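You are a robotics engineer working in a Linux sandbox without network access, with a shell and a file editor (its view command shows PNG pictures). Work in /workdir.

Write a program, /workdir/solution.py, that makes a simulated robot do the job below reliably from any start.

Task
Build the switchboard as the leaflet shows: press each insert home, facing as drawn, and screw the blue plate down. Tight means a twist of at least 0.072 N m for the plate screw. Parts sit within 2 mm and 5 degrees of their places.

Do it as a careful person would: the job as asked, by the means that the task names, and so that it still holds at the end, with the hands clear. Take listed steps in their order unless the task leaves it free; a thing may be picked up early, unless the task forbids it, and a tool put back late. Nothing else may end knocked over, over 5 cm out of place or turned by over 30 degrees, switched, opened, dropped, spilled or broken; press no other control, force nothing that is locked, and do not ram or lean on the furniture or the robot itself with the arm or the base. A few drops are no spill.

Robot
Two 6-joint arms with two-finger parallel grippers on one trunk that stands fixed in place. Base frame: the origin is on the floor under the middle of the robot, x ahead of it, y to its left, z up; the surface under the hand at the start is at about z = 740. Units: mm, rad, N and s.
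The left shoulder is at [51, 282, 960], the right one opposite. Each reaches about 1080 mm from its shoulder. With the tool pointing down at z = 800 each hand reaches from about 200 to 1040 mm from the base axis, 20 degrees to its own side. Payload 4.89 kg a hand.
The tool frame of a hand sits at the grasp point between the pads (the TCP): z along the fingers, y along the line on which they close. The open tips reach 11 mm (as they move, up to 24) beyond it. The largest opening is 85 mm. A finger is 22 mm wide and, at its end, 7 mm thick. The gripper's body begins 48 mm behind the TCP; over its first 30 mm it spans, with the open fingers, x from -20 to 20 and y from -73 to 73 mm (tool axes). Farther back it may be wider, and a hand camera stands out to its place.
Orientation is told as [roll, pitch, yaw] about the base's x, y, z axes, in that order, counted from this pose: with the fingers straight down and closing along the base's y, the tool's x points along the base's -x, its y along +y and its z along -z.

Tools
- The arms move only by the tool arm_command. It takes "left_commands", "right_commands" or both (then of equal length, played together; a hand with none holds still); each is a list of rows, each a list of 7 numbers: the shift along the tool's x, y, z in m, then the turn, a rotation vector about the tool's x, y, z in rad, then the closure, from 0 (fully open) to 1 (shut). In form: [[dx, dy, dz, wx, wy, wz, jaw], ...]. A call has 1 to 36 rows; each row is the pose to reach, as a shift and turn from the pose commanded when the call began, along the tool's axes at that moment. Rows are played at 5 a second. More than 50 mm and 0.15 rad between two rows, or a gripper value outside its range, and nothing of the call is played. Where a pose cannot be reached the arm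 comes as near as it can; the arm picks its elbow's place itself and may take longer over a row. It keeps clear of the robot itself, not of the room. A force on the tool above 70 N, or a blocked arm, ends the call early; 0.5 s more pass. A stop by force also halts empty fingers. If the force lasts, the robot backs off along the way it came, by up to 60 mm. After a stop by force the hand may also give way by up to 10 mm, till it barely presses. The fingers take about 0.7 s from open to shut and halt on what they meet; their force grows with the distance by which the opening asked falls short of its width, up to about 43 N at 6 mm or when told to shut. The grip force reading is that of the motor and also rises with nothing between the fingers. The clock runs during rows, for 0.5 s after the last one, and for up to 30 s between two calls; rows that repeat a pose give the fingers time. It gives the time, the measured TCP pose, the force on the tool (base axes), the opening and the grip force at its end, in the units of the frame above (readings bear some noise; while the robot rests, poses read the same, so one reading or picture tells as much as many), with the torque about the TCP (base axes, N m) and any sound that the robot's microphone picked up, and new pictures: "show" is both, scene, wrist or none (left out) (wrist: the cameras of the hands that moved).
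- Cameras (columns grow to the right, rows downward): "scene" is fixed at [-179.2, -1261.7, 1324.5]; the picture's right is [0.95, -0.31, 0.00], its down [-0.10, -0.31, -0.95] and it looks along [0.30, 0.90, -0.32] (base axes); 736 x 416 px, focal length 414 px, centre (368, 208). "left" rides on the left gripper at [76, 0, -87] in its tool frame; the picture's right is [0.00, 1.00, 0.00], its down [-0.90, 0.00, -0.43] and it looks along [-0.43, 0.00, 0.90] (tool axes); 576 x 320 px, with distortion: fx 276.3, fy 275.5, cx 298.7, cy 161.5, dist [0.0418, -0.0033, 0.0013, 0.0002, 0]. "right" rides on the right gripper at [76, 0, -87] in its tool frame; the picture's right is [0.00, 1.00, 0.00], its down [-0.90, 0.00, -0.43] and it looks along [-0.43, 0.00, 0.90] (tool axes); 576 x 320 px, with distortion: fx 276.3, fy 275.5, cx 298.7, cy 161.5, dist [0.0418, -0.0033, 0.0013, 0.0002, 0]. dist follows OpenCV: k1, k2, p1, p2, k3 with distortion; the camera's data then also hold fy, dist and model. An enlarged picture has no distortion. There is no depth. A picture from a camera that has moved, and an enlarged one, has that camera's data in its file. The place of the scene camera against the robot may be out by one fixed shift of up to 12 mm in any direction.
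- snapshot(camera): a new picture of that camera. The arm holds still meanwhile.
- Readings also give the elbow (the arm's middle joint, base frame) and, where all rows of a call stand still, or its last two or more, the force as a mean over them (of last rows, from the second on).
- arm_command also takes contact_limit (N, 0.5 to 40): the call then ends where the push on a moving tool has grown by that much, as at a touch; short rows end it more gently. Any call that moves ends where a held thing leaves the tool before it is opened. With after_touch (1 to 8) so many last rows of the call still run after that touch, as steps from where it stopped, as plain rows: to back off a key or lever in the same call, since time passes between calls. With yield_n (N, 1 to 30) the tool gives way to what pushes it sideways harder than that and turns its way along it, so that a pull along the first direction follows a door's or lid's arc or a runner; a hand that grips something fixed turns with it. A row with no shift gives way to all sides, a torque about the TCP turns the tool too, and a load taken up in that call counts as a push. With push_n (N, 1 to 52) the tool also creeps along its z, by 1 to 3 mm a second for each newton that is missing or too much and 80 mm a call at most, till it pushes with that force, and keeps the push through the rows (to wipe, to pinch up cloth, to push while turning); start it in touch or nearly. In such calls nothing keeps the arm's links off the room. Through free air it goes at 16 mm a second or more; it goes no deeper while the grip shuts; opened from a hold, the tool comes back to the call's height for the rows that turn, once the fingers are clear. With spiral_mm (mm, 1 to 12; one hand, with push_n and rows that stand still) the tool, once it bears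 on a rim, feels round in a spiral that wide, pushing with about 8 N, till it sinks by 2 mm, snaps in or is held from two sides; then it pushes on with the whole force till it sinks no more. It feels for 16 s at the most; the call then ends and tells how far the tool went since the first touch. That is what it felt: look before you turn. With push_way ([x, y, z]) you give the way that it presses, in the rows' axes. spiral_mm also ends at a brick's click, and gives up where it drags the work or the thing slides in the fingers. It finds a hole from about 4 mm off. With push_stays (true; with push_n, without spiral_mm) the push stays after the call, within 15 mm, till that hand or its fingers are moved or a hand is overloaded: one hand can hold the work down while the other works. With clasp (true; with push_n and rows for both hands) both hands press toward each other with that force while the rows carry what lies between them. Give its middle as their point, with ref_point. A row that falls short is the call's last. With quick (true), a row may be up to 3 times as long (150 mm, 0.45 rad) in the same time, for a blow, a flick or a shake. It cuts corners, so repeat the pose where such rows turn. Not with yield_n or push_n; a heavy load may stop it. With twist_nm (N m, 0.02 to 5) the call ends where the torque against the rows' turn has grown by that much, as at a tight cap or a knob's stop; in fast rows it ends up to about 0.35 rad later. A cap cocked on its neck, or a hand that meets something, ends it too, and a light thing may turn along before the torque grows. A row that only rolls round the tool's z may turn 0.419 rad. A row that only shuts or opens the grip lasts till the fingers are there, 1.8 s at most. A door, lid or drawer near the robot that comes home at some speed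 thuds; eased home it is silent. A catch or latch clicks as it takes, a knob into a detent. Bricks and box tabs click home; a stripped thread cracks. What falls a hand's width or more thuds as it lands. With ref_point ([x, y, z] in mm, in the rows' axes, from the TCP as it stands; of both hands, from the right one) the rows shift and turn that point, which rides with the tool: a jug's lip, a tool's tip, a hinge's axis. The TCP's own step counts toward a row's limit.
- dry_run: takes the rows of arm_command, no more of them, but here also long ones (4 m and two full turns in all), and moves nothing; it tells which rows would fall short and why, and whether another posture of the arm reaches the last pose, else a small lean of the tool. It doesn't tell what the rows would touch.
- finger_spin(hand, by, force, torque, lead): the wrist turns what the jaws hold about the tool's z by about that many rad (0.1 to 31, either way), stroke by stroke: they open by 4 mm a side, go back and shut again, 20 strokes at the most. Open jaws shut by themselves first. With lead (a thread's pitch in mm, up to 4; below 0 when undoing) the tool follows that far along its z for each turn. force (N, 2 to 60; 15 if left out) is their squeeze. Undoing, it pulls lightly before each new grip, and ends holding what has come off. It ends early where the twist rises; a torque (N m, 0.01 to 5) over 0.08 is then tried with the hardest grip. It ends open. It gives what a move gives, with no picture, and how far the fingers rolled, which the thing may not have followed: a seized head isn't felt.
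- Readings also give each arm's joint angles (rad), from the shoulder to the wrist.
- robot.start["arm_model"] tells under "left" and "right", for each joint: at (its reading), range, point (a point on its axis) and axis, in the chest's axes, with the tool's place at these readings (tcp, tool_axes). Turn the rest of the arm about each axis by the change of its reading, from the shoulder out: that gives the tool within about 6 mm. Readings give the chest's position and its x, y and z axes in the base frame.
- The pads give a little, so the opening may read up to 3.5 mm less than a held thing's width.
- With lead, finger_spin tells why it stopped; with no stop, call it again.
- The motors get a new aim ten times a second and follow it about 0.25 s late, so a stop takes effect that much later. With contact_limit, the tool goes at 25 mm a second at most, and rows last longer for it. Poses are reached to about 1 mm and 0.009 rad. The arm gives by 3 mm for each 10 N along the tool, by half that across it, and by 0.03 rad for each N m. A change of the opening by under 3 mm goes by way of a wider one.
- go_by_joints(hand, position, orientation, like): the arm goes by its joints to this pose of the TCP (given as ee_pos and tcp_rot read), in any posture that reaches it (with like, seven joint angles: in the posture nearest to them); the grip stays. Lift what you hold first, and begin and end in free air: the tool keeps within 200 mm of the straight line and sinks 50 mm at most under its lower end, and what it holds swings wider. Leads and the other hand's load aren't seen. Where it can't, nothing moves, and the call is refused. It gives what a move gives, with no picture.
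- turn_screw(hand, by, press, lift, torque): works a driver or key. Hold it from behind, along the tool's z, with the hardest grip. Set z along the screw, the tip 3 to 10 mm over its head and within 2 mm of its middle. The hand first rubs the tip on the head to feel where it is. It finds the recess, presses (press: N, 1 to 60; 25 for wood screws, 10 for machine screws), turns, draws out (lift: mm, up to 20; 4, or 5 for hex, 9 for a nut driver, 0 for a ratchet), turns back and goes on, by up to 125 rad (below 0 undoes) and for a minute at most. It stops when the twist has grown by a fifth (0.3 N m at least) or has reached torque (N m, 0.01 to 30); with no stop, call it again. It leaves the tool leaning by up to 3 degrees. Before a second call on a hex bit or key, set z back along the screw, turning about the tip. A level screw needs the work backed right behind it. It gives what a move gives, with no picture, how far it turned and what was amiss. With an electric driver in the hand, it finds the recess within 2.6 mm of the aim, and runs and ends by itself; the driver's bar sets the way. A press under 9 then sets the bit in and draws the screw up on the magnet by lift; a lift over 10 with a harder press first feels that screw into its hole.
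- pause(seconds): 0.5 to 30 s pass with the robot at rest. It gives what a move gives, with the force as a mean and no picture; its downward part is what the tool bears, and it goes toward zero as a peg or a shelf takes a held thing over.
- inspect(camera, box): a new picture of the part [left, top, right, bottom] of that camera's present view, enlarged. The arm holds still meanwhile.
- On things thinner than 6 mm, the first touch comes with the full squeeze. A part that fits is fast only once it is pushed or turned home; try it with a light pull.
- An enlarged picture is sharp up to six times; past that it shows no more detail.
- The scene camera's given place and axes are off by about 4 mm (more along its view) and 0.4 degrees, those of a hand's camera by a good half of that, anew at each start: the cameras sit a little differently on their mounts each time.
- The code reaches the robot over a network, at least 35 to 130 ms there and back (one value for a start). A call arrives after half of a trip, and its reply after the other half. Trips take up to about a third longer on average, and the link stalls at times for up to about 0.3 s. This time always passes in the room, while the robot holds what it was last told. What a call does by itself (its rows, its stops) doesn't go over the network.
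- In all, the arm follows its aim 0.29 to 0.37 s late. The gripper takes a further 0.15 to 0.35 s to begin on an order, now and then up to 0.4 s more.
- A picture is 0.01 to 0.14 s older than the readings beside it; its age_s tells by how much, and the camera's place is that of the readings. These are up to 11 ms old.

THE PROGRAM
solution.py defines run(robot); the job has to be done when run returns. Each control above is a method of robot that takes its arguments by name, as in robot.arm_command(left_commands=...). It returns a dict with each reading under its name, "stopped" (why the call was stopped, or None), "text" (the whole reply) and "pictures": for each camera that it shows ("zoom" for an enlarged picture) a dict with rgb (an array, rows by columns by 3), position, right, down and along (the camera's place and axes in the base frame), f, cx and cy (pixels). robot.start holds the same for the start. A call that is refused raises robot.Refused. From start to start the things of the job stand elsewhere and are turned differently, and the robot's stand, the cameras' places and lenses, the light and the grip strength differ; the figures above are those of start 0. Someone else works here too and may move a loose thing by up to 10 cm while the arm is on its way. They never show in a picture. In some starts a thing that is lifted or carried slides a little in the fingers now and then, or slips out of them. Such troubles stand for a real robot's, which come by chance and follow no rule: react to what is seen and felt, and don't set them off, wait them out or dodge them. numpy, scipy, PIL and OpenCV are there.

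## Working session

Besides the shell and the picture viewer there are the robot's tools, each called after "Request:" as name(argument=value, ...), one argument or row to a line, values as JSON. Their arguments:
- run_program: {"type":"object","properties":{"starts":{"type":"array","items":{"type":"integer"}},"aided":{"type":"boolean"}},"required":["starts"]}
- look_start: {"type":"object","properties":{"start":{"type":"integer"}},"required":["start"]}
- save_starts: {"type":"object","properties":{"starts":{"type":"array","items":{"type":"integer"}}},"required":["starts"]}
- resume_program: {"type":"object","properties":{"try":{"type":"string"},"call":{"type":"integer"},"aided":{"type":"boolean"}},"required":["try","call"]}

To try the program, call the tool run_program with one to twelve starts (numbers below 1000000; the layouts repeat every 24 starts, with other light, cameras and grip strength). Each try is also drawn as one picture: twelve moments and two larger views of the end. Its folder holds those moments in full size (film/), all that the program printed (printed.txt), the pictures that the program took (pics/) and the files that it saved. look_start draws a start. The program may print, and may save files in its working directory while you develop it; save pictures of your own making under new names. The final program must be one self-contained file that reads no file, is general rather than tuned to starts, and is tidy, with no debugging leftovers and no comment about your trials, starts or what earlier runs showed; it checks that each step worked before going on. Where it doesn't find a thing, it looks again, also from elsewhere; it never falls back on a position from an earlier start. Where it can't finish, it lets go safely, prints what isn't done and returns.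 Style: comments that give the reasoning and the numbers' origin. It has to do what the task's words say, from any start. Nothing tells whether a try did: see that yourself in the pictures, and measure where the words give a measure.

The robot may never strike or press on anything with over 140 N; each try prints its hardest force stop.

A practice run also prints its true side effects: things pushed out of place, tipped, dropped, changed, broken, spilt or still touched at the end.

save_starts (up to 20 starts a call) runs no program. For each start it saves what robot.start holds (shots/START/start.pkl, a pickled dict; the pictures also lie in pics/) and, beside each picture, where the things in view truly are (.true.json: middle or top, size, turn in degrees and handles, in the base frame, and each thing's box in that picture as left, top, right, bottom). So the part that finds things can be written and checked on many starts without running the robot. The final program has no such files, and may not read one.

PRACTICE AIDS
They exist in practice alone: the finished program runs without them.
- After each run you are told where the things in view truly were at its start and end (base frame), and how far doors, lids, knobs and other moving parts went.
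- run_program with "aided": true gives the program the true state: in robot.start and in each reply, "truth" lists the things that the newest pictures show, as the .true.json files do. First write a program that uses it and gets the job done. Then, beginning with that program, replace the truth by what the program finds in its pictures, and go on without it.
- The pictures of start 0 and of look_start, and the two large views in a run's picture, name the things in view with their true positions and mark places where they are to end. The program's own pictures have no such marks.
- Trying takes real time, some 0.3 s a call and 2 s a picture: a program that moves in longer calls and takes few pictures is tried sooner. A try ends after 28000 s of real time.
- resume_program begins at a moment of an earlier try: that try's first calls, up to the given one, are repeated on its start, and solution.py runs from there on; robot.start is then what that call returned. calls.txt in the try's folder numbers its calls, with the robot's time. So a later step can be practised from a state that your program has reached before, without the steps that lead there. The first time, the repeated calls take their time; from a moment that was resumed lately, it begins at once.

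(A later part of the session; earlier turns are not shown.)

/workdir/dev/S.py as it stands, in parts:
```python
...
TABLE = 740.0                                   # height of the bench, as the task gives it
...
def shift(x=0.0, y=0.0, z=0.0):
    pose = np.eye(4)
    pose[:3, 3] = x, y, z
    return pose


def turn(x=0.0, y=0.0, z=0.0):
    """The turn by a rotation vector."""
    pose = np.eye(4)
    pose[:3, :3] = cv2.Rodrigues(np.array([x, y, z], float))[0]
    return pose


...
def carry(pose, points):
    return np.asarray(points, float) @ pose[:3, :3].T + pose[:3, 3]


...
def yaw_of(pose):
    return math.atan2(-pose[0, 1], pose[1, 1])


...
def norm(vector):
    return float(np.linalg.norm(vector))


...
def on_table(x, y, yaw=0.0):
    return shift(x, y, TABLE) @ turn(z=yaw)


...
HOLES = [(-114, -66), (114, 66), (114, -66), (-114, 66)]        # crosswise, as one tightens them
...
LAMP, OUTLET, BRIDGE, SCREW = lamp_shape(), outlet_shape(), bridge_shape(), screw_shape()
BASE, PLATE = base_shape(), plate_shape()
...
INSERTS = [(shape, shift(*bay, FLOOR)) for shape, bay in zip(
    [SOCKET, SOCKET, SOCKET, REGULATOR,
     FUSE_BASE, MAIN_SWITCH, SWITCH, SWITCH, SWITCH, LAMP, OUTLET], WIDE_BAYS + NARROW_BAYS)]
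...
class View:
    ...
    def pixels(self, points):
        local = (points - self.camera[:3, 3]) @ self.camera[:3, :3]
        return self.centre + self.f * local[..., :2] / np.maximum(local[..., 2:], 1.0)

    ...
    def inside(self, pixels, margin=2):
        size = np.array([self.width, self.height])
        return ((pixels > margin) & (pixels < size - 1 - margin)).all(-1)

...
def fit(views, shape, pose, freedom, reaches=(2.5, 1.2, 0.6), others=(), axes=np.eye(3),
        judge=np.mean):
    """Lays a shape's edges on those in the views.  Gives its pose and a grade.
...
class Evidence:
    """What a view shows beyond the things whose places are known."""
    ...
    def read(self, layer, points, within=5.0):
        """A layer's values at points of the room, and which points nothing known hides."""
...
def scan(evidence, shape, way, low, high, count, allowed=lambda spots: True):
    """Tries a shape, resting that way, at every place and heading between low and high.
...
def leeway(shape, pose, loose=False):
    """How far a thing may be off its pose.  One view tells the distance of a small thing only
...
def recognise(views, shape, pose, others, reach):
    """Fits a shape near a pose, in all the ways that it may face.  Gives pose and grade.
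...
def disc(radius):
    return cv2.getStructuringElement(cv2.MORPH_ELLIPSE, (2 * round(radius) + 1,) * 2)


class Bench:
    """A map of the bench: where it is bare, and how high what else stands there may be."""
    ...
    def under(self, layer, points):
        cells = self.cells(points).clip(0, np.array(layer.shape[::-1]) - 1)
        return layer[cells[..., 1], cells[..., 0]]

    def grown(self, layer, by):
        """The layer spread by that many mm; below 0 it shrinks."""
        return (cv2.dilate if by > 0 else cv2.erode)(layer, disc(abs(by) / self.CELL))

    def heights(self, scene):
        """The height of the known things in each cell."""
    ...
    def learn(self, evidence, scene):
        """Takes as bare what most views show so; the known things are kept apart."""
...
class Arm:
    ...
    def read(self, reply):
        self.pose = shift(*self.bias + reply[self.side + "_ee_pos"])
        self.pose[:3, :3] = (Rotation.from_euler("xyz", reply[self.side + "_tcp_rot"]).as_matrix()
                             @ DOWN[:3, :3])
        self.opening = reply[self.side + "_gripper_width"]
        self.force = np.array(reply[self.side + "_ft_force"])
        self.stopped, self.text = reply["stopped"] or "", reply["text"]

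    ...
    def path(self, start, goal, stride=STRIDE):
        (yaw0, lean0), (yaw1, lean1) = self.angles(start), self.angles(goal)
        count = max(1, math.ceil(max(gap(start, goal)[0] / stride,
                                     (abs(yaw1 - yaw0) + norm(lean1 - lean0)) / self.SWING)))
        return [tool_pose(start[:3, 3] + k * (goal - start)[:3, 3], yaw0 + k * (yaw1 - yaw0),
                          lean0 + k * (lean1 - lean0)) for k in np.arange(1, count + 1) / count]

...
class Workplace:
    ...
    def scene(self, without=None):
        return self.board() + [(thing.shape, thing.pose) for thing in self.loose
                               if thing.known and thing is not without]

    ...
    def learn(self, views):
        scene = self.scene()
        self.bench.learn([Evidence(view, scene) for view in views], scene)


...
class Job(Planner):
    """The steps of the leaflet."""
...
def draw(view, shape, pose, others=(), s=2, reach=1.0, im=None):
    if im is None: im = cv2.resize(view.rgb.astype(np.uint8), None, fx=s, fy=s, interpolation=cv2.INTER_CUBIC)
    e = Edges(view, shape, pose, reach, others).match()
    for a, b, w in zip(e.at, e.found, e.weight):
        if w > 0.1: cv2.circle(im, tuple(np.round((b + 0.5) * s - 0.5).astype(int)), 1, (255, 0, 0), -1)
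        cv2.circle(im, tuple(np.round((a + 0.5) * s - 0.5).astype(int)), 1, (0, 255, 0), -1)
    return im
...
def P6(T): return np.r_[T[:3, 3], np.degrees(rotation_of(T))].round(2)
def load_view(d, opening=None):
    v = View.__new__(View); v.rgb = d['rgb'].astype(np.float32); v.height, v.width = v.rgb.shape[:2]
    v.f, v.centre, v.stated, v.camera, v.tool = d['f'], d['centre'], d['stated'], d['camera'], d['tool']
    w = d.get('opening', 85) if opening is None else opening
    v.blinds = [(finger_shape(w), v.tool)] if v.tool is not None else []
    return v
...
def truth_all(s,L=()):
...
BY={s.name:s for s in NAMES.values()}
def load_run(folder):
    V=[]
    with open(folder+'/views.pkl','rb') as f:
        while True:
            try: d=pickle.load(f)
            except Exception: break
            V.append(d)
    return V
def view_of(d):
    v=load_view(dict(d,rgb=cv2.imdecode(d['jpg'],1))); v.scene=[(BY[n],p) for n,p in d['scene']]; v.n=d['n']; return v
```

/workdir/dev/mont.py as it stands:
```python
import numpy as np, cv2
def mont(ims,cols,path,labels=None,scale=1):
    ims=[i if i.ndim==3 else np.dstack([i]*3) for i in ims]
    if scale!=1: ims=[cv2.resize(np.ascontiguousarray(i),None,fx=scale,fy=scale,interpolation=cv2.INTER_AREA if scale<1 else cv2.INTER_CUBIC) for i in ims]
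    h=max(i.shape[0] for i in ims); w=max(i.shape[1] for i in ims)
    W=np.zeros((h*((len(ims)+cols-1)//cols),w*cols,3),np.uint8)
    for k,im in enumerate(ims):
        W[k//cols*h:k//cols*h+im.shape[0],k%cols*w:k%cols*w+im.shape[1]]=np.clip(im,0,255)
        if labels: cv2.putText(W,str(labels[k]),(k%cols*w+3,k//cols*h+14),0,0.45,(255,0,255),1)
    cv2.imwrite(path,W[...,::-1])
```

```bash
cd /workdir && grep "calibrate ->" runs/020_start*/out.txt | cut -c1-200; awk '/> install pilot/{f=1} /> recover/{f=0} f' runs/020_start4/out.txt | grep "servo\|push\|check_hold\|track_board" | cut -c1-150 | head -24; for s in 0 1 4; do echo; grep -B1 "push 12 12" runs/020_start$s/out.txt | grep -v "^--" | cut -c1-140 | awk '/servo/{a=$0} /push/{print substr(a,1,100), substr($0,30,80)}' | tr -s ' ' | head -13; done
cat > dev/v2.py <<'E'
import sys; sys.path.insert(0,'dev')
from S import *
from mont import mont
V=load_run('runs/020_start4')
ims=[]
for n in 96,99:
    v=view_of(V[n]); ld=V[n]['load']; p=v.tool@ld[1]; im=draw(v,BY[ld[0]],p,v.scene,s=1.5); v.blinds.append((BY[ld[0]],p)); ims.append(draw(v,BASE,v.scene[0][1],v.scene[1:],s=1.5,im=im))
mont(ims,2,'/tmp/b.png',None,1)
E
python3 dev/v2.py
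```

```text
runs/020_start0/out.txt:   34  < calibrate -> None (array([ 1.5,  3.1,  4. ,  0.1,  0.1, -0.2]), array([ 0. ,  0. , -0.6]), '(752.2 -128.1 740.0 y-86.2 t0.0)')
runs/020_start0/out.txt:   80  < calibrate -> None (array([ 0.2, -2.6, -2. ,  0.1, -0.4,  0.1]), array([-0.2, -0.8, -1.6]), '(752.2 -128.1 740.0 y-86.2 t0.0)')
runs/020_start1/out.txt:   33  < calibrate -> None (array([-3.1,  0.6, -2.2,  0.2,  0.3, -0.1]), array([ 0. ,  0. , -1.2]), '(592.8 -132.6 740.0 y-90.6 t0.0)')
runs/020_start1/out.txt:   80  < calibrate -> None (array([-2.7,  3.6,  7.3, -0.1, -0. ,  0.2]), array([ 0.2,  0.8, -0.5]), '(592.8 -132.6 740.0 y-90.6 t0.0)')
runs/020_start4/out.txt:   34  < calibrate -> None (array([-2. ,  0. ,  0.6, -0.4,  0.3, -0.1]), array([ 0.,  0., -1.]), '(581.8 -95.9 740.0 y-92.6 t0.0)')
runs/020_start4/out.txt:   82  < calibrate -> None (array([ 0.8,  0.3, -3.4, -0.2,  0.1,  0.2]), array([ 0.7, -0.2, -0.3]), '(581.8 -95.9 740.0 y-92.6 t0.0)')
  534   < servo (543.5 308.7 784.2 y-31.0 t180.0) 0.60 0.02 -> None [-0.5  0.1 -0.2]
  534   < servo (543.8 309.1 784.2 y-31.0 t180.0) 1.00 0.04 -> None [-0.7 -0.3 -0.2]
  542   < check_hold left -> None [-0.3 -0.3 44.1 -0.  -0.   0. ]
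  542   < track_board [v89] -> True (581.1 -96.4 739.7 y-92.6 t0.0)
  546   < track_board [v89 v90] 2 -> True (581.1 -96.0 739.7 y-92.7 t0.0)
  548   < servo (544.8 -152.1 811.8 y-92.6 t180.0) 0.50 0.01 -> None [-0.3  0.3  0. ]
  551   < push 12 12 -> None [545.2 -151.4 798.5 y-93 l0.00] F[ 0.5  1.3 12.4] w44.8 ['heard: snap'] 
  566   < servo (587.4 196.6 784.2 y12.6 t180.0) 0.60 0.02 -> None [-0.5  0.1  0.5]
  566   < servo (587.7 196.8 784.2 y12.6 t180.0) 1.00 0.04 -> None [-0.7 -0.2  0.5]
  574   < check_hold left -> None [-0.  -0.8 43.8 -0.   1.6 -0.3]
  574   < track_board [v95] -> True (580.9 -96.4 739.9 y-92.7 t0.0)
  578   < track_board [v95 v96] 2 -> True (581.0 -96.2 739.9 y-92.7 t0.0)
  583   < servo (543.9 -180.4 811.8 y-93.0 t178.4) 0.50 0.01 -> None [ 0.2 -0.4  0. ]
  586   < push 12 12 -> None [544.6 -180.8 808.1 y-93 l0.04] F[ 0.2  0.  10.5] w44.8  
  590   < push 12 12 -> None [544.5 -180.9 808.1 y-93 l0.04] F[-1.3 -0.5 10.1] w44.8  
  593   < push 20 12 -> None [544.3 -179.9 806.8 y-93 l0.04] F[-1.9  1.9 19.4] w44.8  
  598   < check_hold left -> None [-0.  -0.8 43.8 -0.   1.6 -0.3]
  598   < track_board [v98] -> True (581.0 -96.4 739.7 y-92.7 t0.0)
  602   < track_board [v98 v99] 2 -> True (580.9 -96.3 739.7 y-92.6 t0.0)
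  605   < servo (543.8 -180.5 811.5 y-92.9 t178.4) 0.50 0.01 -> None [ 0.1  0.1 -0. ]
  608   < push 12 12 -> None [544.3 -180.4 807.1 y-93 l0.04] F[-0.5  0.4 11.7] w44.8  
  611   < push 12 12 -> None [544.4 -180.5 807.1 y-93 l0.03] F[-0.2  2.  11. ] w44.8  
  614   < push 20 12 -> None [544.2 -179.4 806.3 y-93 l0.04] F[-0.1  2.3 19.7] w44.8  
  620   < check_hold left -> None [-1.1 -0.5 42.5  0.  -2.4 -0.3]

 263 < servo (781.8 -49.6 810.6 y93.7 t177.1) 0.50 0.01 -> None [-0.7 0.6 0.2] [781.0 -50.3 797.6 y94 l0.03] F[ 0.6 -0.9 11.3] w44.8 ['heard: snap'] 
 293 < servo (785.9 -99.3 812.7 y93.4 t180.0) 0.50 0.01 -> None [-0.3 -0.1 -0. ] [784.7 -99.5 798.9 y93 l0.00] F[-0.3 -0.1 12.7] w44.8 ['heard: snap'] 
 339 < servo (788.7 -151.7 812.4 y-86.2 t180.0) 0.50 0.01 -> None [0.5 0.1 0.3] [788.5 -151.5 798.5 y-86 l0.01] F[-0.1 1.8 12.1] w44.7 ['heard: snap'] 
 430 < servo (792.6 -203.8 812.1 y93.9 t180.0) 0.50 0.01 -> None [-0.3 0. -0. ] [792.3 -203.8 798.0 y94 l0.00] F[ 0.5 1.2 12.4] w44.7 ['heard: snap'] 
 470 < servo (712.5 -41.0 815.1 y-86.1 t172.2) 0.50 0.01 -> None [ 0. -0.1 -0.3] [712.7 -40.1 800.2 y-86 l0.15] F[-0.1 -1.4 12.1] w44.8 ['heard: snap'] 
 504 < servo (716.0 -71.7 812.6 y93.6 t180.0) 0.50 0.01 -> None [ 0.1 0.2 -0.2] [714.9 -72.6 801.0 y94 l0.00] F[-2.3 -0.6 10.8] w44.6 ['heard: snap'] 
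 539 < servo (716.3 -101.2 815.7 y-85.9 t179.4) 0.50 0.01 -> None [-0.1 -0.2 -0.2] [716.5 -102.3 799.0 y-86 l0.01] F[-0.5 2.6 12.7] w44.6 ['heard: snap'] 
 573 < servo (717.5 -128.7 815.3 y-86.4 t179.3) 0.50 0.01 -> None [ 0.4 -0.2 0.2] [718.0 -129.7 799.1 y-87 l0.01] F[ 0.6 -0.2 10. ] w44.4 ['heard: snap'] 
 602 < servo (720.9 -157.4 812.2 y93.8 t180.0) 0.50 0.01 -> None [-0.2 0.1 0.2] [719.4 -157.1 798.3 y94 l0.00] F[-1.8 2. 10.7] w45.2 ['heard: snap'] 
 641 < servo (720.8 -185.9 813.5 y-86.3 t179.6) 0.50 0.01 -> None [ 0.1 -0.6 -0. ] [721.2 -186.5 798.1 y-86 l0.00] F[-1.3 0.7 11.2] w44.8 ['heard: snap'] 
 669 < servo (721.6 -212.5 813.7 y-86.8 t174.3) 0.50 0.01 -> None [ 0.2 0.3 -0.1] [722.0 -212.2 799.8 y-87 l0.11] F[ 1.3 -0.8 11.5] w44.5 ['heard: snap'] 
 702 < servo (710.6 -41.1 826.1 y-86.3 t179.8) 0.50 0.01 -> None [-0.3 -0. 0.4] [711.3 -41.6 810.9 y-86 l0.00] F[-1.9 1.8 10.9] w32.0 ['heard: snap'] 

 193 < servo (628.0 -55.2 812.7 y-90.3 t180.0) 0.50 0.01 -> None [-0.2 0.1 -0.4] [627.6 -55.1 798.8 y-90 l0.00] F[-0.7 -1.1 13. ] w45.0 ['heard: snap'] 
 230 < servo (627.5 -106.7 813.6 y89.3 t179.6) 0.50 0.01 -> None [ 0.6 0.5 -0. ] [626.8 -105.6 798.5 y90 l0.00] F[ 0.8 -0.6 10.4] w45.0 ['heard: snap'] 
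 276 < servo (626.8 -159.2 812.9 y89.4 t180.0) 0.50 0.01 -> None [ 0.2 -0.4 -0.1] [625.7 -159.1 799.0 y89 l0.00] F[-2.2 0.6 10.4] w44.6 ['heard: snap'] 
 311 < servo (626.0 -211.7 812.5 y-90.4 t180.0) 0.50 0.01 -> None [-0.4 -0.3 0.3] [625.1 -211.7 798.7 y-91 l0.00] F[ 0. 2. 11.6] w44.7 ['heard: snap'] 
 346 < servo (559.1 -45.2 811.5 y88.9 t180.0) 0.50 0.01 -> None [-0.1 0.5 -0.3] [559.2 -46.0 797.9 y89 l0.00] F[-0.3 -1.9 11.7] w45.1 ['heard: snap'] 
 380 < servo (559.2 -74.8 812.8 y-90.8 t180.0) 0.50 0.01 -> None [ 0.4 0. -0.5] [558.8 -74.7 799.2 y-91 l0.00] F[-1.6 0.4 13.7] w45.2 ['heard: snap'] 
 413 < servo (558.2 -102.5 812.4 y90.1 t180.0) 0.50 0.01 -> None [0. 0.1 0.6] [558.2 -102.6 798.7 y90 l0.00] F[-0.7 0.8 11.2] w44.9 ['heard: snap'] 
 455 < servo (558.9 -132.5 811.6 y-90.4 t180.0) 0.50 0.01 -> None [ 0.4 -0.2 0.2] [558.6 -132.2 799.1 y-90 l0.01] F[-0.1 0. 3.5] w45.0 
 455 < servo (558.9 -132.5 811.6 y-90.4 t180.0) 0.50 0.01 -> None [ 0.4 -0.2 0.2] [558.3 -131.9 798.2 y-90 l0.00] F[-1. -0.5 12.5] w45.0 ['heard: snap'] 
 496 < servo (558.2 -163.5 807.5 y-90.5 t176.2) 0.50 0.01 -> None [-0. -0.4 0.2] [557.8 -162.2 797.5 y-91 l0.07] F[ 0.2 2.5 10. ] w44.6 ['heard: snap'] 
 536 < servo (558.1 -191.3 812.1 y-90.6 t180.0) 0.50 0.01 -> None [0.5 0.4 0.1] [557.3 -190.8 798.2 y-91 l0.00] F[ 0. -0.7 11.3] w44.8 ['heard: snap'] 
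 570 < servo (556.8 -218.4 810.6 y-90.7 t177.5) 0.50 0.01 -> None [-0.3 -0.2 0.1] [556.7 -217.3 797.9 y-91 l0.04] F[-0.5 0.3 10.1] w44.8 ['heard: snap'] 
 611 < servo (559.5 -46.2 824.0 y-91.2 t180.0) 0.50 0.01 -> None [-0.3 -0.1 -0. ] [558.7 -45.5 810.6 y-91 l0.01] F[-1.4 -0.1 10.3] w32.4 ['heard: snap'] 

 228 < servo (620.1 -18.6 812.1 y86.8 t180.0) 0.50 0.01 -> None [-0.1 -0.3 -0.3] [620.3 -19.1 798.9 y87 l0.00] F[-1.1 1.1 13. ] w44.9 ['heard: snap'] 
 263 < servo (617.7 -71.2 812.1 y87.2 t180.0) 0.50 0.01 -> None [ 0.1 -0.4 0.5] [617.9 -71.7 798.7 y87 l0.00] F[-1.4 1.8 11.5] w45.1 ['heard: snap'] 
 303 < servo (615.2 -124.9 817.0 y-92.7 t178.9) 0.50 0.01 -> None [0. 0.4 0.4] [615.1 -124.4 803.0 y-93 l0.02] F[-2.2 0.4 12.9] w44.8 ['heard: snap'] 
 347 < servo (612.3 -176.3 813.2 y-92.9 t178.2) 0.50 0.01 -> None [-0.2 0. 0.5] [612.4 -176.1 798.1 y-93 l0.02] F[-0.5 -0.1 11.2] w44.7 ['heard: snap'] 
 376 < servo (552.6 -8.4 811.0 y-92.6 t177.9) 0.50 0.01 -> None [-0. 0.3 0.2] [552.9 -6.9 798.1 y-92 l0.03] F[ 0. 1.9 11.3] w45.1 ['heard: snap'] 
 411 < servo (550.9 -36.5 812.6 y-92.7 t180.0) 0.50 0.01 -> None [0.2 0.4 0.1] [550.9 -36.5 798.8 y-93 l0.00] F[ 1. 0.6 12.8] w44.8 ['heard: snap'] 
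 449 < servo (549.4 -65.6 810.4 y-92.8 t179.9) 0.50 0.01 -> None [ 0.8 -0.1 -0.1] [549.5 -64.4 797.7 y-93 l0.00] F[-0.4 0.9 11.6] w45.5 ['heard: snap'] 
 481 < servo (547.8 -94.0 812.7 y87.7 t178.7) 0.50 0.01 -> None [ 0.2 0. -0.5] [548.0 -94.0 798.4 y87 l0.01] F[-1.3 1.4 12. ] w45.1 ['heard: snap'] 
 516 < servo (546.4 -124.3 812.4 y-92.8 t180.0) 0.50 0.01 -> None [-0. 0.4 -0.2] [546.6 -124.2 798.7 y-93 l0.01] F[-1. 2. 11.7] w45.1 ['heard: snap'] 
 548 < servo (544.8 -152.1 811.8 y-92.6 t180.0) 0.50 0.01 -> None [-0.3 0.3 0. ] [545.2 -151.4 798.5 y-93 l0.00] F[ 0.5 1.3 12.4] w44.8 ['heard: snap'] 
 583 < servo (543.9 -180.4 811.8 y-93.0 t178.4) 0.50 0.01 -> None [ 0.2 -0.4 0. ] [544.6 -180.8 808.1 y-93 l0.04] F[ 0.2 0. 10.5] w44.8 
 583 < servo (543.9 -180.4 811.8 y-93.0 t178.4) 0.50 0.01 -> None [ 0.2 -0.4 0. ] [544.5 -180.9 808.1 y-93 l0.04] F[-1.3 -0.5 10.1] w44.8 
 605 < servo (543.8 -180.5 811.5 y-92.9 t178.4) 0.50 0.01 -> None [ 0.1 0.1 -0. ] [544.3 -180.4 807.1 y-93 l0.04] F[-0.5 0.4 11.7] w44.8 
```

View /tmp/b.png

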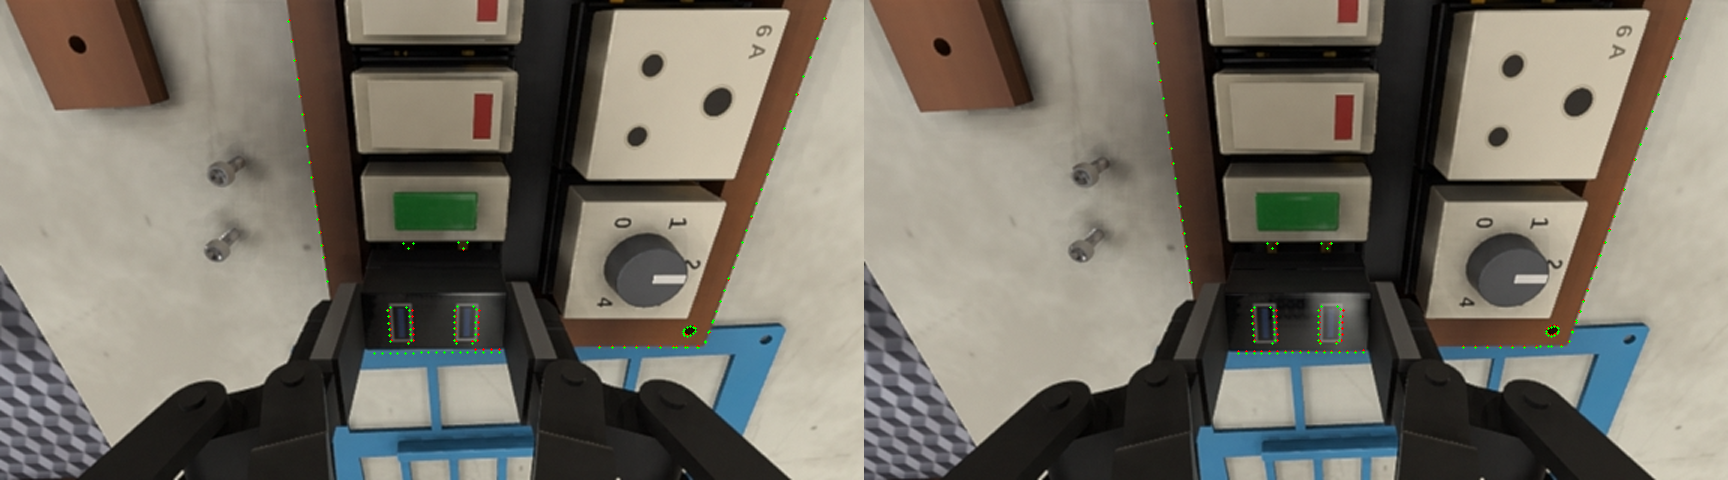

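```bash
cd /workdir && cat > dev/v2.py <<'E'
import sys; sys.path.insert(0,'dev')
from S import *
from mont import mont
ims=[]
for run,L in (('020_start0',[(19,648.4,-156.8),(20,648.4,-156.8),(21,684.6,28.3),(22,684.6,28.3)]),('020_start1',[(19,450.6,27.6),(20,450.6,27.6),(21,512,82.1),(22,512,82.1),(23,435.2,-218.3),(24,435.2,-218.3),(25,599.1,-276.8),(26,599.1,-276.8)]),('020_start4',[(21,577.4,136.4),(22,577.4,136.4),(23,456,-175.9),(24,456,-175.9),(25,466.7,-145.1),(26,466.7,-145.1)])):
    V=load_run('runs/'+run)
    for n,x,y in L:
        v=view_of(V[n]); c=v.pixels(np.array([x,y,750.])).astype(int); ims.append(v.rgb[max(0,c[1]-55):c[1]+55,c[0]-45:c[0]+45])
mont(ims,9,'/tmp/a.png',None,2)
V=load_run('runs/020_start4')
mont([view_of(V[n]).rgb for n in (106,107,108,109,118,119,122,123)],4,'/tmp/b.png',None,0.7)
E
python3 dev/v2.py
```

```text
(no output)
```

View /tmp/a.png

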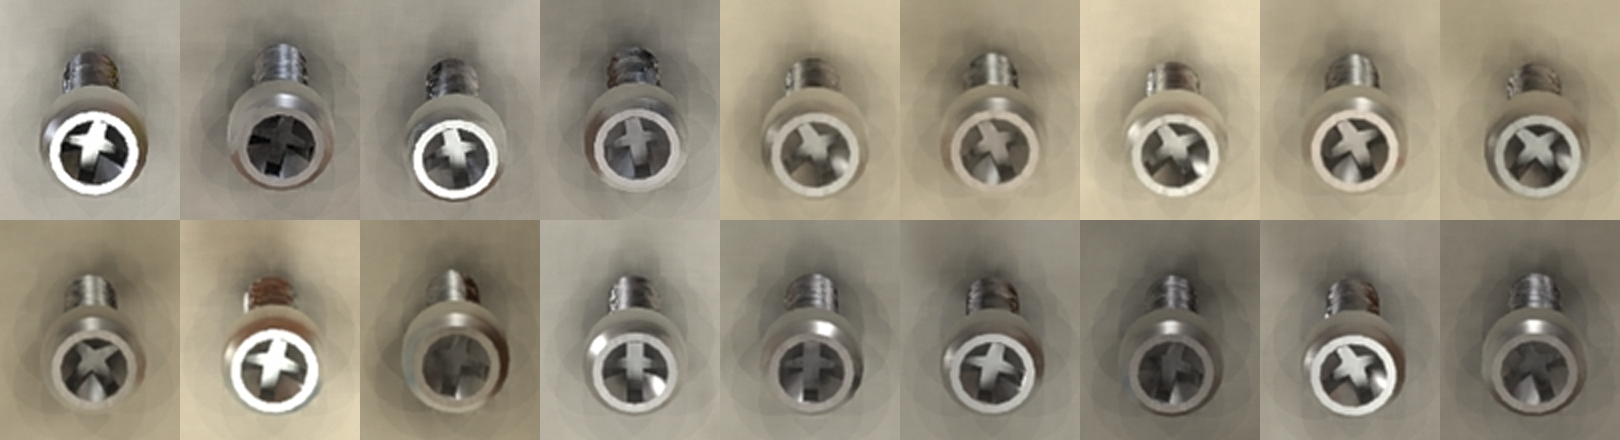

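View /tmp/b.png

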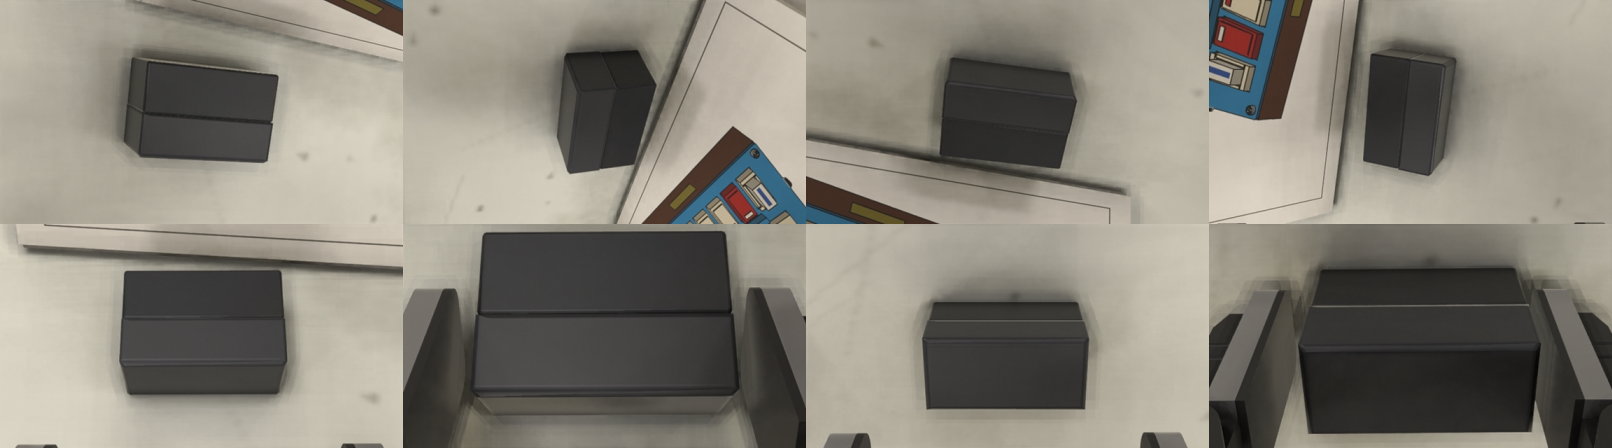

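```bash
cd /workdir && grep -n "v106\|v110\|v114" runs/020_start4/out.txt | cut -c1-150; cat > dev/v2.py <<'E'
import sys; sys.path.insert(0,'dev')
from S import *
from mont import mont
V=load_run('runs/020_start4')
vs=[view_of(V[n]) for n in (106,107,108,109)]
ims=[]
for half in 0,math.pi:
    p=shift(735.9,89.1,750.8)@turn(z=math.radians(12.4))@turn(y=math.pi/2)
    p=p@shift(z=15)@turn(y=half)@shift(z=-15)
    q,g=fit(vs,OUTLET,p,leeway(OUTLET,p),others=vs[0].scene,judge=lambda x:x); print(P6(q),g)
    ims+=[draw(v,OUTLET,q,vs[0].scene,s=1) for v in vs]
mont(ims,4,'/tmp/b.png',None,0.8)
E
python3 dev/v2.py
```

```text
339:  698      rec [v106 v107 v108 v109] charging outlet (735.9 89.1 750.8 y12.4 t90.0) d [ 0. -0.  0.] 0.1 g0.33
341:  721      rec [v110 v111 v112 v113] charging outlet (746.8 91.6 770.0 y11.9 t180.0) d [-1.5  0.4  0. ] 0.9 g0.49
343:  744      rec [v114 v115 v116 v117] charging outlet (733.5 100.4 762.3 y101.4 t90.0) d [ 0.4 -5.2  0. ] 2.9 g0.37
[735.91  89.09 750.83  -9.73  89.62   9.73] [np.float64(0.3266457039499434), np.float64(0.8916666666666666)]
[765.23  95.55 750.83   9.72 -89.62   9.72] [np.float64(0.08090757058627138), np.float64(0.9114649681528662)]
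```

View /tmp/b.png

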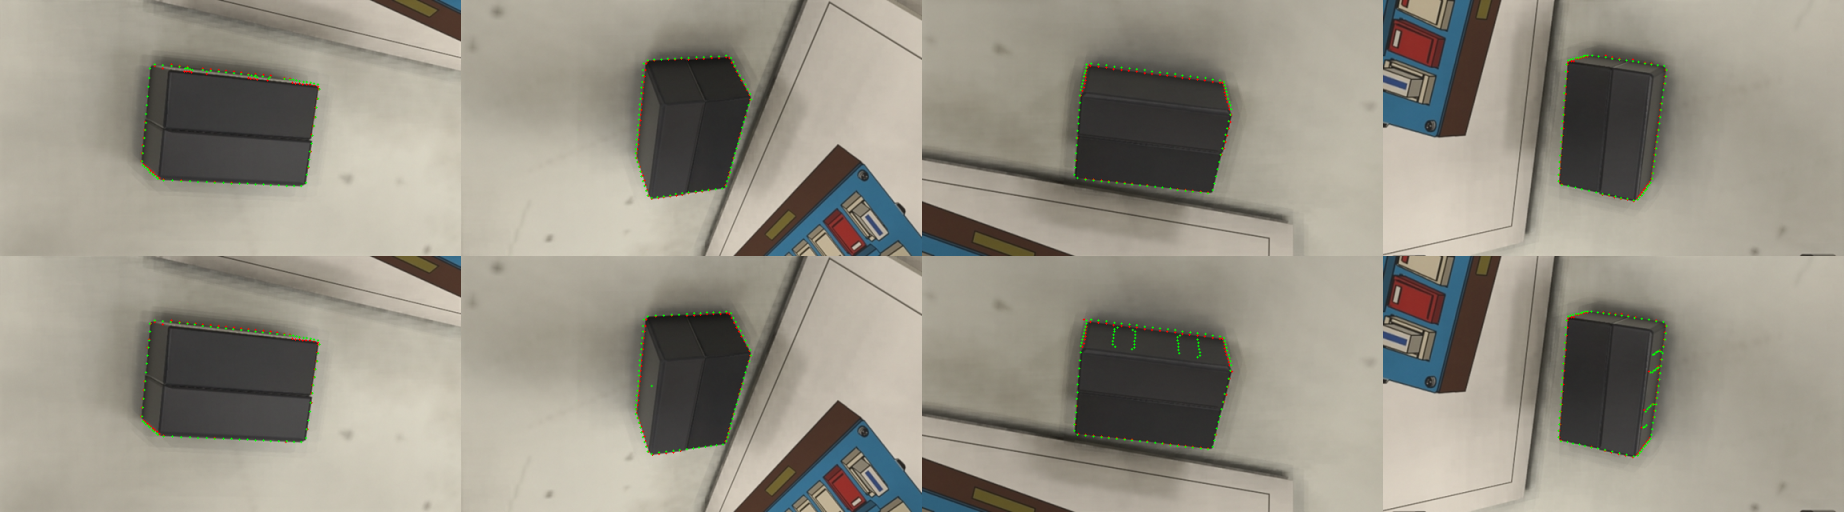

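```bash
cd /workdir && ls runs | tr '\n' ' '; sed -n 1,16p dev/t14.py; cat > dev/t20.py <<'E'
import sys; sys.path.insert(0,'dev')
from S import *
from mont import mont
from scipy.ndimage import maximum_filter
def specks(evidence, shape, pose0, low, high):
    pass
ims=[]
for run,ns in (('020_start0',(6,7,8,9,15,16,17,18)),('020_start1',(6,7,8,9,15,16,17,18)),('020_start4',(6,7,8,9,15,16,17,18))):
    V=load_run('runs/'+run); vs=[view_of(V[n]) for n in ns]; scene=[s for s in view_of(V[22]).scene if s[0] is not SCREW]
    t=time.time(); ev=[Evidence(v,scene) for v in vs]; print('ev',time.time()-t)
    b=scene[0][1][:2,3]; low,high=b-(300,480),b+(400,620)
    t=time.time()
    for p,l in scan(ev,SCREW,shift(z=TABLE),low,high,14):
        q,g=recognise(vs,SCREW,p,scene,4); print(P6(q)[:2],'%.2f %.2f'%(l,g),end=' | ')
    print(time.time()-t)
    for p in [p for a,p in view_of(V[32]).scene if a is SCREW]+([on_table(598,-312)] if run[-1]=='0' else []):
        for v in vs:
            c=v.pixels(p[:3,3]+[0,0,10]).astype(int)
            if v.inside(c,14): ims.append(v.rgb[c[1]-13:c[1]+13,c[0]-13:c[0]+13])
mont(ims,12,'/tmp/a.png',None,5)
E
python3 dev/t20.py
```

```text
002_start1 004_start1 005_start1 006_start1 007_start1 008_start1 009_start4 010_start1 011_start1 012_start1 013_start25 013_start49 013_start73 014_start49 015_start49 016_start49 017_start49 018_start25 019_start0 019_start14 019_start19 019_start20 019_start21 019_start6 020_start0 020_start1 020_start4 import sys; sys.path.insert(0,'dev')
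from S import *
from mont import mont
ims=[]
for s in map(int,sys.argv[1:]):
    L=pickle.load(open('runs/019_start%s/log.pkl'%s,'rb')); T=truth_all(s,L); base=T[0][1]
    ev=[Evidence(load_view(d),T) for n,d in L if n=='whole']
    t0=time.time(); B=Bench(); B.learn(ev,T); print(time.time()-t0); pic=0; seen=0
    for e in ev:
        c,w=e.read(e.view.rgb/bench_colour(e.view.rgb),B.grid,45); pic=pic+w[...,None]*c; seen=seen+w
    im=np.clip(200*pic/(seen[...,None]+1e-3),0,255).astype(np.uint8)
    for lv,col in (20,(0,200,0)),(60,(255,160,0)),(150,(255,0,0)):
        m=(B.clutter>TABLE+lv).astype(np.uint8); im[cv2.morphologyEx(m,cv2.MORPH_GRADIENT,np.ones((2,2)))>0]=col
    for p in B.cells(B.free_spots(T,45)[0]): cv2.circle(im,tuple(map(int,p)),2,(0,0,255),-1)
    c=B.cells(base[:3,3]); ims.append(im[max(0,c[1]-280):c[1]+400,max(0,c[0]-190):c[0]+240])
mont(ims,6,'v/a.png',scale=0.55)
ev 3.2566473484039307
[683.81  26.65] 0.86 0.50 | [1031.74 -226.67] 0.83 0.37 | [ 646.93 -157.82] 0.81 0.66 | [1076.59  -97.43] 0.72 0.28 | [ 524.42 -136.35] 0.71 0.74 | [1073.27 -127.11] 0.68 0.27 | [ 742.03 -540.12] 0.65 0.18 | [573.13 168.3 ] 0.65 0.30 | [921.3 -68.2] 0.62 0.29 | [980.87 130.35] 0.62 0.25 | [673.84 229.29] 0.61 0.36 | [652.9   99.88] 0.60 0.41 | [573.59 272.81] 0.60 0.29 | [ 839.12 -226.17] 0.60 0.26 | 4.314809322357178
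ev 2.3708693981170654
[449.67  27.2 ] 0.82 0.79 | [512.03  81.84] 0.79 0.76 | [ 434.26 -218.7 ] 0.72 0.76 | [382.95 191.99] 0.72 0.28 | [355.27 -73.61] 0.71 0.23 | [ 598.27 -276.8 ] 0.70 0.74 | [350.85 205.5 ] 0.70 0.32 | [373.67 -87.71] 0.70 0.28 | [ 357.54 -220.15] 0.70 0.17 | [356.65 123.01] 0.70 0.26 | [634.93  77.82] 0.70 0.24 | [357.7 178.5] 0.70 0.30 | [357.07 150.71] 0.69 0.34 | [357.01 290.74] 0.69 0.32 | 3.5809905529022217
ev 2.4506430625915527
[577.18 137.09] 0.82 0.61 | [357.24 -43.49] 0.77 0.59 | [331.12 250.29] 0.73 0.38 | [ 466.18 -144.68] 0.73 0.56 | [986.2   32.47] 0.71 0.24 | [330.69 160.91] 0.70 0.29 | [ 456.15 -175.69] 0.70 0.72 | [331.49 217.36] 0.68 0.23 | [ 332.48 -119.65] 0.68 0.35 | [ 331.29 -182.5 ] 0.68 0.31 | [ 322.48 -314.23] 0.67 0.35 | [330.85 189.01] 0.67 0.25 | [ 330.59 -153.9 ] 0.66 0.31 | [330.95 132.01] 0.66 0.26 | 3.456300973892212
```

View /tmp/a.png

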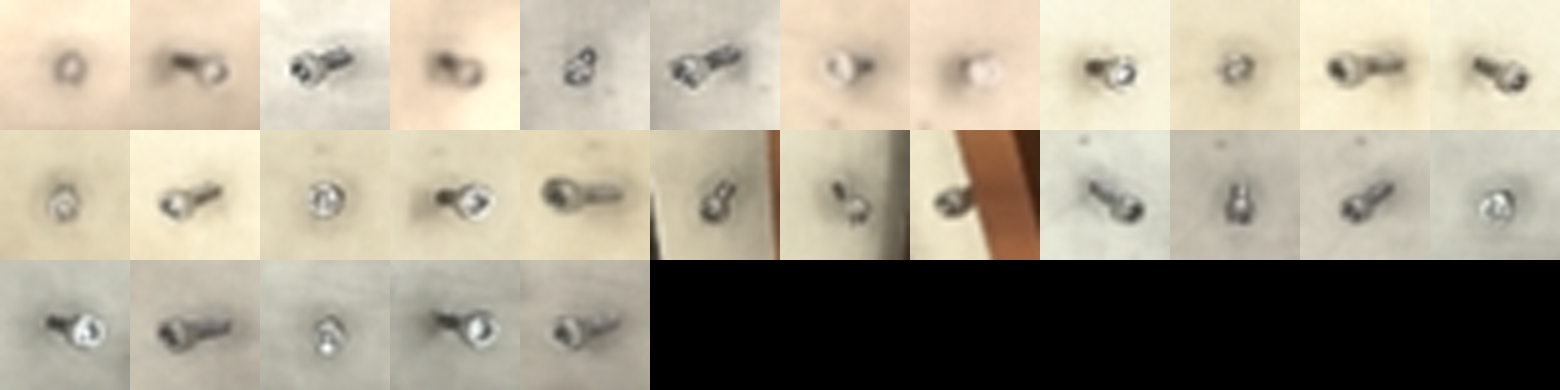

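```bash
cd /workdir && cat > dev/t20.py <<'E'
import sys; sys.path.insert(0,'dev')
from S import *
def surveys():
    for run in '020_start0','020_start1','020_start4':
        V=load_run('runs/'+run); yield run,[view_of(V[n]) for n in (6,7,8,9,15,16,17,18)],[s for s in view_of(V[22]).scene if s[0] is not SCREW]
    for s in 0,6,14,19,20,21:
        L=pickle.load(open('runs/019_start%s/log.pkl'%s,'rb')); T=truth_all(s,L)
        yield '019_%d %s'%(s,[tuple(map(int,p[:2,3])) for a,p in T if a is SCREW]),[load_view(d) for n,d in L if n=='whole'],[t for t in T if t[0] is not SCREW]
if __name__=='__main__':
  for run,vs,scene in surveys():
    print(run,len(vs))
    ev=[Evidence(v,scene) for v in vs]; B=Bench()
    plain, seen = np.zeros((2, *B.bare.shape))
    for item in ev:
        odd, free = item.read(cv2.dilate(item.odd, disc(1)), B.grid); plain += free & (odd < 0.4); seen += free
    taken=(plain<=seen/2).astype(np.float32); known=B.grown((B.heights(scene)>TABLE).astype(np.uint8),10)
    B.learn(ev,scene)
    ok=(cv2.blur(taken*(1-known),(20,20))<0.3)&(known==0)&(B.grown(B.large.astype(np.uint8),-40)==0)
    b=scene[0][1][:2,3]; low,high=b-(300,480),b+(400,620)
    for p,l in scan(ev,SCREW,shift(z=TABLE),low,high,10,lambda s:B.under(ok,s)):
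        q,g=recognise(vs,SCREW,p,scene,4); print(P6(q)[:2].round().astype(int),'%.2f %.2f'%(l,g),end=' | ')
    print()
E
python3 dev/t20.py
```

```text
020_start0 8
[684  27] 0.86 0.50 | [ 647 -158] 0.81 0.66 | [ 524 -136] 0.71 0.74 | [ 742 -540] 0.65 0.18 | [981 130] 0.62 0.25 | [1004 -298] 0.59 0.14 | [ 980 -294] 0.56 0.24 | [ 597 -312] 0.55 0.48 | [ 738 -264] 0.55 0.20 | [ 685 -530] 0.52 0.23 | 
020_start1 8
[450  27] 0.82 0.79 | [512  82] 0.79 0.76 | [ 434 -219] 0.72 0.76 | [ 598 -277] 0.70 0.74 | [876  56] 0.60 0.37 | [854  41] 0.52 0.33 | [ 957 -175] 0.50 0.40 | [ 896 -369] 0.49 0.32 | [853  23] 0.48 0.23 | [ 908 -369] 0.48 0.55 | 
020_start4 8
[577 137] 0.82 0.61 | [357 -43] 0.77 0.59 | [ 466 -145] 0.73 0.56 | [ 456 -176] 0.70 0.72 | [ 574 -454] 0.64 0.17 | [ 849 -256] 0.63 0.31 | [ 628 -455] 0.62 0.14 | [783 160] 0.58 0.31 | [ 818 -209] 0.56 0.20 | [946 134] 0.55 0.46 | 
019_0 [(598, -312), (684, 27)] 8
[684  28] 0.87 0.66 | [ 647 -156] 0.80 0.52 | [ 525 -135] 0.70 0.74 | [ 743 -542] 0.65 0.31 | [983 131] 0.63 0.18 | [ 980 -294] 0.62 0.25 | [ 597 -312] 0.60 0.66 | [ 525 -135] 0.56 0.74 | [ 685 -530] 0.56 0.16 | [ 716 -534] 0.52 0.24 | 
019_6 [(568, -102), (589, 10)] 8
[659 -67] 0.70 0.78 | [588  10] 0.68 0.53 | [ 567 -102] 0.68 0.64 | [ 673 -325] 0.66 0.57 | [1031  461] 0.62 0.24 | [ 971 -441] 0.59 0.16 | [ 971 -417] 0.55 0.17 | [979 -42] 0.54 0.36 | [ 970 -399] 0.54 0.25 | [ 976 -360] 0.53 0.28 | 
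019_14 [(870, -24), (630, -108)] 8
[ 629 -110] 0.87 0.60 | [ 619 -283] 0.86 0.66 | [870 -25] 0.82 0.55 | [ 720 -179] 0.65 0.58 | [1090   27] 0.58 0.28 | [1081  -52] 0.58 0.27 | [ 869 -581] 0.55 0.30 | [1078 -381] 0.55 0.22 | [1068 -311] 0.54 0.37 | [1080 -192] 0.53 0.22 | 
019_19 [(648, -191), (591, -241), (460, -169), (386, 129)] 8
[ 592 -241] 0.82 0.52 | [ 961 -330] 0.77 0.59 | [386 128] 0.75 0.66 | [ 959 -190] 0.69 0.29 | [ 648 -191] 0.65 0.40 | [772  -7] 0.61 0.18 | [ 460 -169] 0.61 0.67 | [ 843 -253] 0.59 0.33 | [ 959 -360] 0.57 0.50 | [ 757 -345] 0.57 0.27 | 
019_20 [(911, 84), (739, 22)] 8
[737  22] 0.80 0.44 | [744 -32] 0.77 0.68 | [909  83] 0.76 0.61 | [704  50] 0.70 0.47 | [1106   77] 0.59 0.20 | [1101 -311] 0.58 0.31 | [1093 -216] 0.56 0.30 | [977 -25] 0.56 0.11 | [1094 -195] 0.56 0.19 | [1110 -326] 0.56 0.34 | 
019_21 [(834, 68), (751, 158)] 8
[834  68] 0.83 0.82 | [798 129] 0.80 0.65 | [751 158] 0.80 0.71 | [562  97] 0.77 0.81 | [1090 -116] 0.67 0.43 | [ 967 -161] 0.61 0.41 | [ 903 -429] 0.60 0.21 | [975 131] 0.59 0.40 | [ 977 -270] 0.57 0.44 | [ 964 -147] 0.56 0.28 | 
```

```bash
cd /workdir && cat > dev/t21.py <<'E'
import sys; sys.path.insert(0,'dev')
from S import *
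class R:
    Refused=Exception
for s in range(24):
    r=R(); r.start=pickle.load(open('shots/%d/start.pkl'%s,'rb')); j=Job(r); T=truth_all(s)
    b=[p for a,p in T if a is BASE][0]
    d=lambda p:min(norm((p-a.foot)[:2]) for a in j.arms)
    far=sorted([(int(d(p[:3,3])),a.name) for a,p in T if a is not BASE])[-3:]
    print(s,'holes',[int(d(carry(b,[x,y,0]))) for x,y in HOLES],'centre',int(d(b[:3,3])),'bays',max(int(d((b@p)[:3,3])) for a,p in INSERTS),far,[(int(p[0,3]),int(p[1,3]),int(math.degrees(yaw_of(p)))) for a,p in T if a is PLATE])
print(j.arms[0].foot,j.arms[0].span,j.arms[0].hand,j.arms[0].link,j.arms[0].offset)
E
python3 dev/t21.py
```

```text
0 holes [737, 787, 657, 854] centre 751 bays 811 [(899, 'regulator'), (904, 'socket'), (963, 'fuse base')] [(764, -372, -6)]
1 holes [617, 620, 495, 720] centre 604 bays 674 [(836, 'fuse bridge'), (845, 'regulator'), (875, 'cream switch')] [(543, -389, 1)]
2 holes [846, 734, 857, 726] centre 839 bays 868 [(948, 'fuse bridge'), (962, 'screw'), (1019, 'cream switch')] [(767, -239, -6)]
3 holes [814, 873, 748, 934] centre 853 bays 919 [(930, 'socket'), (960, 'regulator'), (974, 'fuse bridge')] [(795, -330, 0)]
4 holes [609, 617, 498, 718] centre 614 bays 688 [(727, 'socket'), (731, 'socket'), (745, 'fuse base')] [(589, -313, 0)]
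5 holes [778, 831, 714, 904] centre 831 bays 884 [(895, 'charging outlet'), (968, 'screw'), (1004, 'socket')] [(797, -284, 2)]
6 holes [781, 791, 667, 889] centre 775 bays 843 [(942, 'socket'), (992, 'fuse base'), (1068, 'regulator')] [(726, -431, 1)]
7 holes [835, 795, 911, 707] centre 805 bays 871 [(930, 'screw'), (967, 'cream switch'), (998, 'socket')] [(783, -375, -2)]
8 holes [658, 698, 569, 773] centre 665 bays 728 [(849, 'main switch'), (913, 'cream switch'), (922, 'cream switch')] [(645, -430, 0)]
9 holes [719, 798, 689, 847] centre 812 bays 840 [(926, 'cream switch'), (963, 'screw'), (1021, 'socket')] [(775, -264, -6)]
10 holes [742, 739, 617, 846] centre 729 bays 800 [(875, 'screw'), (885, 'fuse bridge'), (891, 'socket')] [(772, -373, 7)]
11 holes [777, 866, 744, 899] centre 854 bays 896 [(876, 'regulator'), (899, 'fuse base'), (973, 'charging outlet')] [(801, -250, 1)]
12 holes [776, 838, 710, 889] centre 808 bays 870 [(961, 'socket'), (988, 'fuse base'), (1016, 'regulator')] [(747, -326, 175)]
13 holes [663, 718, 587, 781] centre 678 bays 737 [(878, 'cream switch'), (879, 'socket'), (983, 'cream switch')] [(695, -492, -8)]
14 holes [756, 940, 818, 887] centre 843 bays 898 [(901, 'screw'), (998, 'regulator'), (1000, 'pilot lamp')] [(833, -449, 5)]
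15 holes [695, 805, 682, 813] centre 792 bays 825 [(827, 'socket'), (875, 'socket'), (878, 'cream switch')] [(695, -280, 0)]
16 holes [800, 855, 736, 926] centre 850 bays 906 [(902, 'socket'), (966, 'cream switch'), (996, 'cream switch')] [(789, -280, 0)]
17 holes [787, 849, 719, 897] centre 812 bays 871 [(956, 'socket'), (992, 'charging outlet'), (995, 'cream switch')] [(848, -347, -7)]
18 holes [768, 837, 710, 882] centre 811 bays 872 [(960, 'socket'), (981, 'socket'), (1027, 'cream switch')] [(708, -322, 2)]
19 holes [532, 648, 551, 656] centre 642 bays 683 [(690, 'cream switch'), (738, 'fuse base'), (843, 'charging outlet')] [(540, -358, 0)]
20 holes [984, 766, 756, 992] centre 872 bays 958 [(999, 'regulator'), (1046, 'socket'), (1061, 'fuse bridge')] [(907, -429, -4)]
21 holes [681, 762, 637, 794] centre 744 bays 786 [(907, 'charging outlet'), (914, 'regulator'), (1005, 'fuse bridge')] [(741, -294, -6)]
22 holes [819, 879, 749, 930] centre 840 bays 897 [(898, 'socket'), (928, 'regulator'), (980, 'fuse base')] [(737, -338, -3)]
23 holes [734, 759, 632, 846] centre 735 bays 800 [(914, 'cream switch'), (923, 'fuse bridge'), (934, 'cream switch')] [(743, -456, -1)]
[  60.  -420.2  959.8] 817.005852798105 242.00998 100.01611000000003 134.00212
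```

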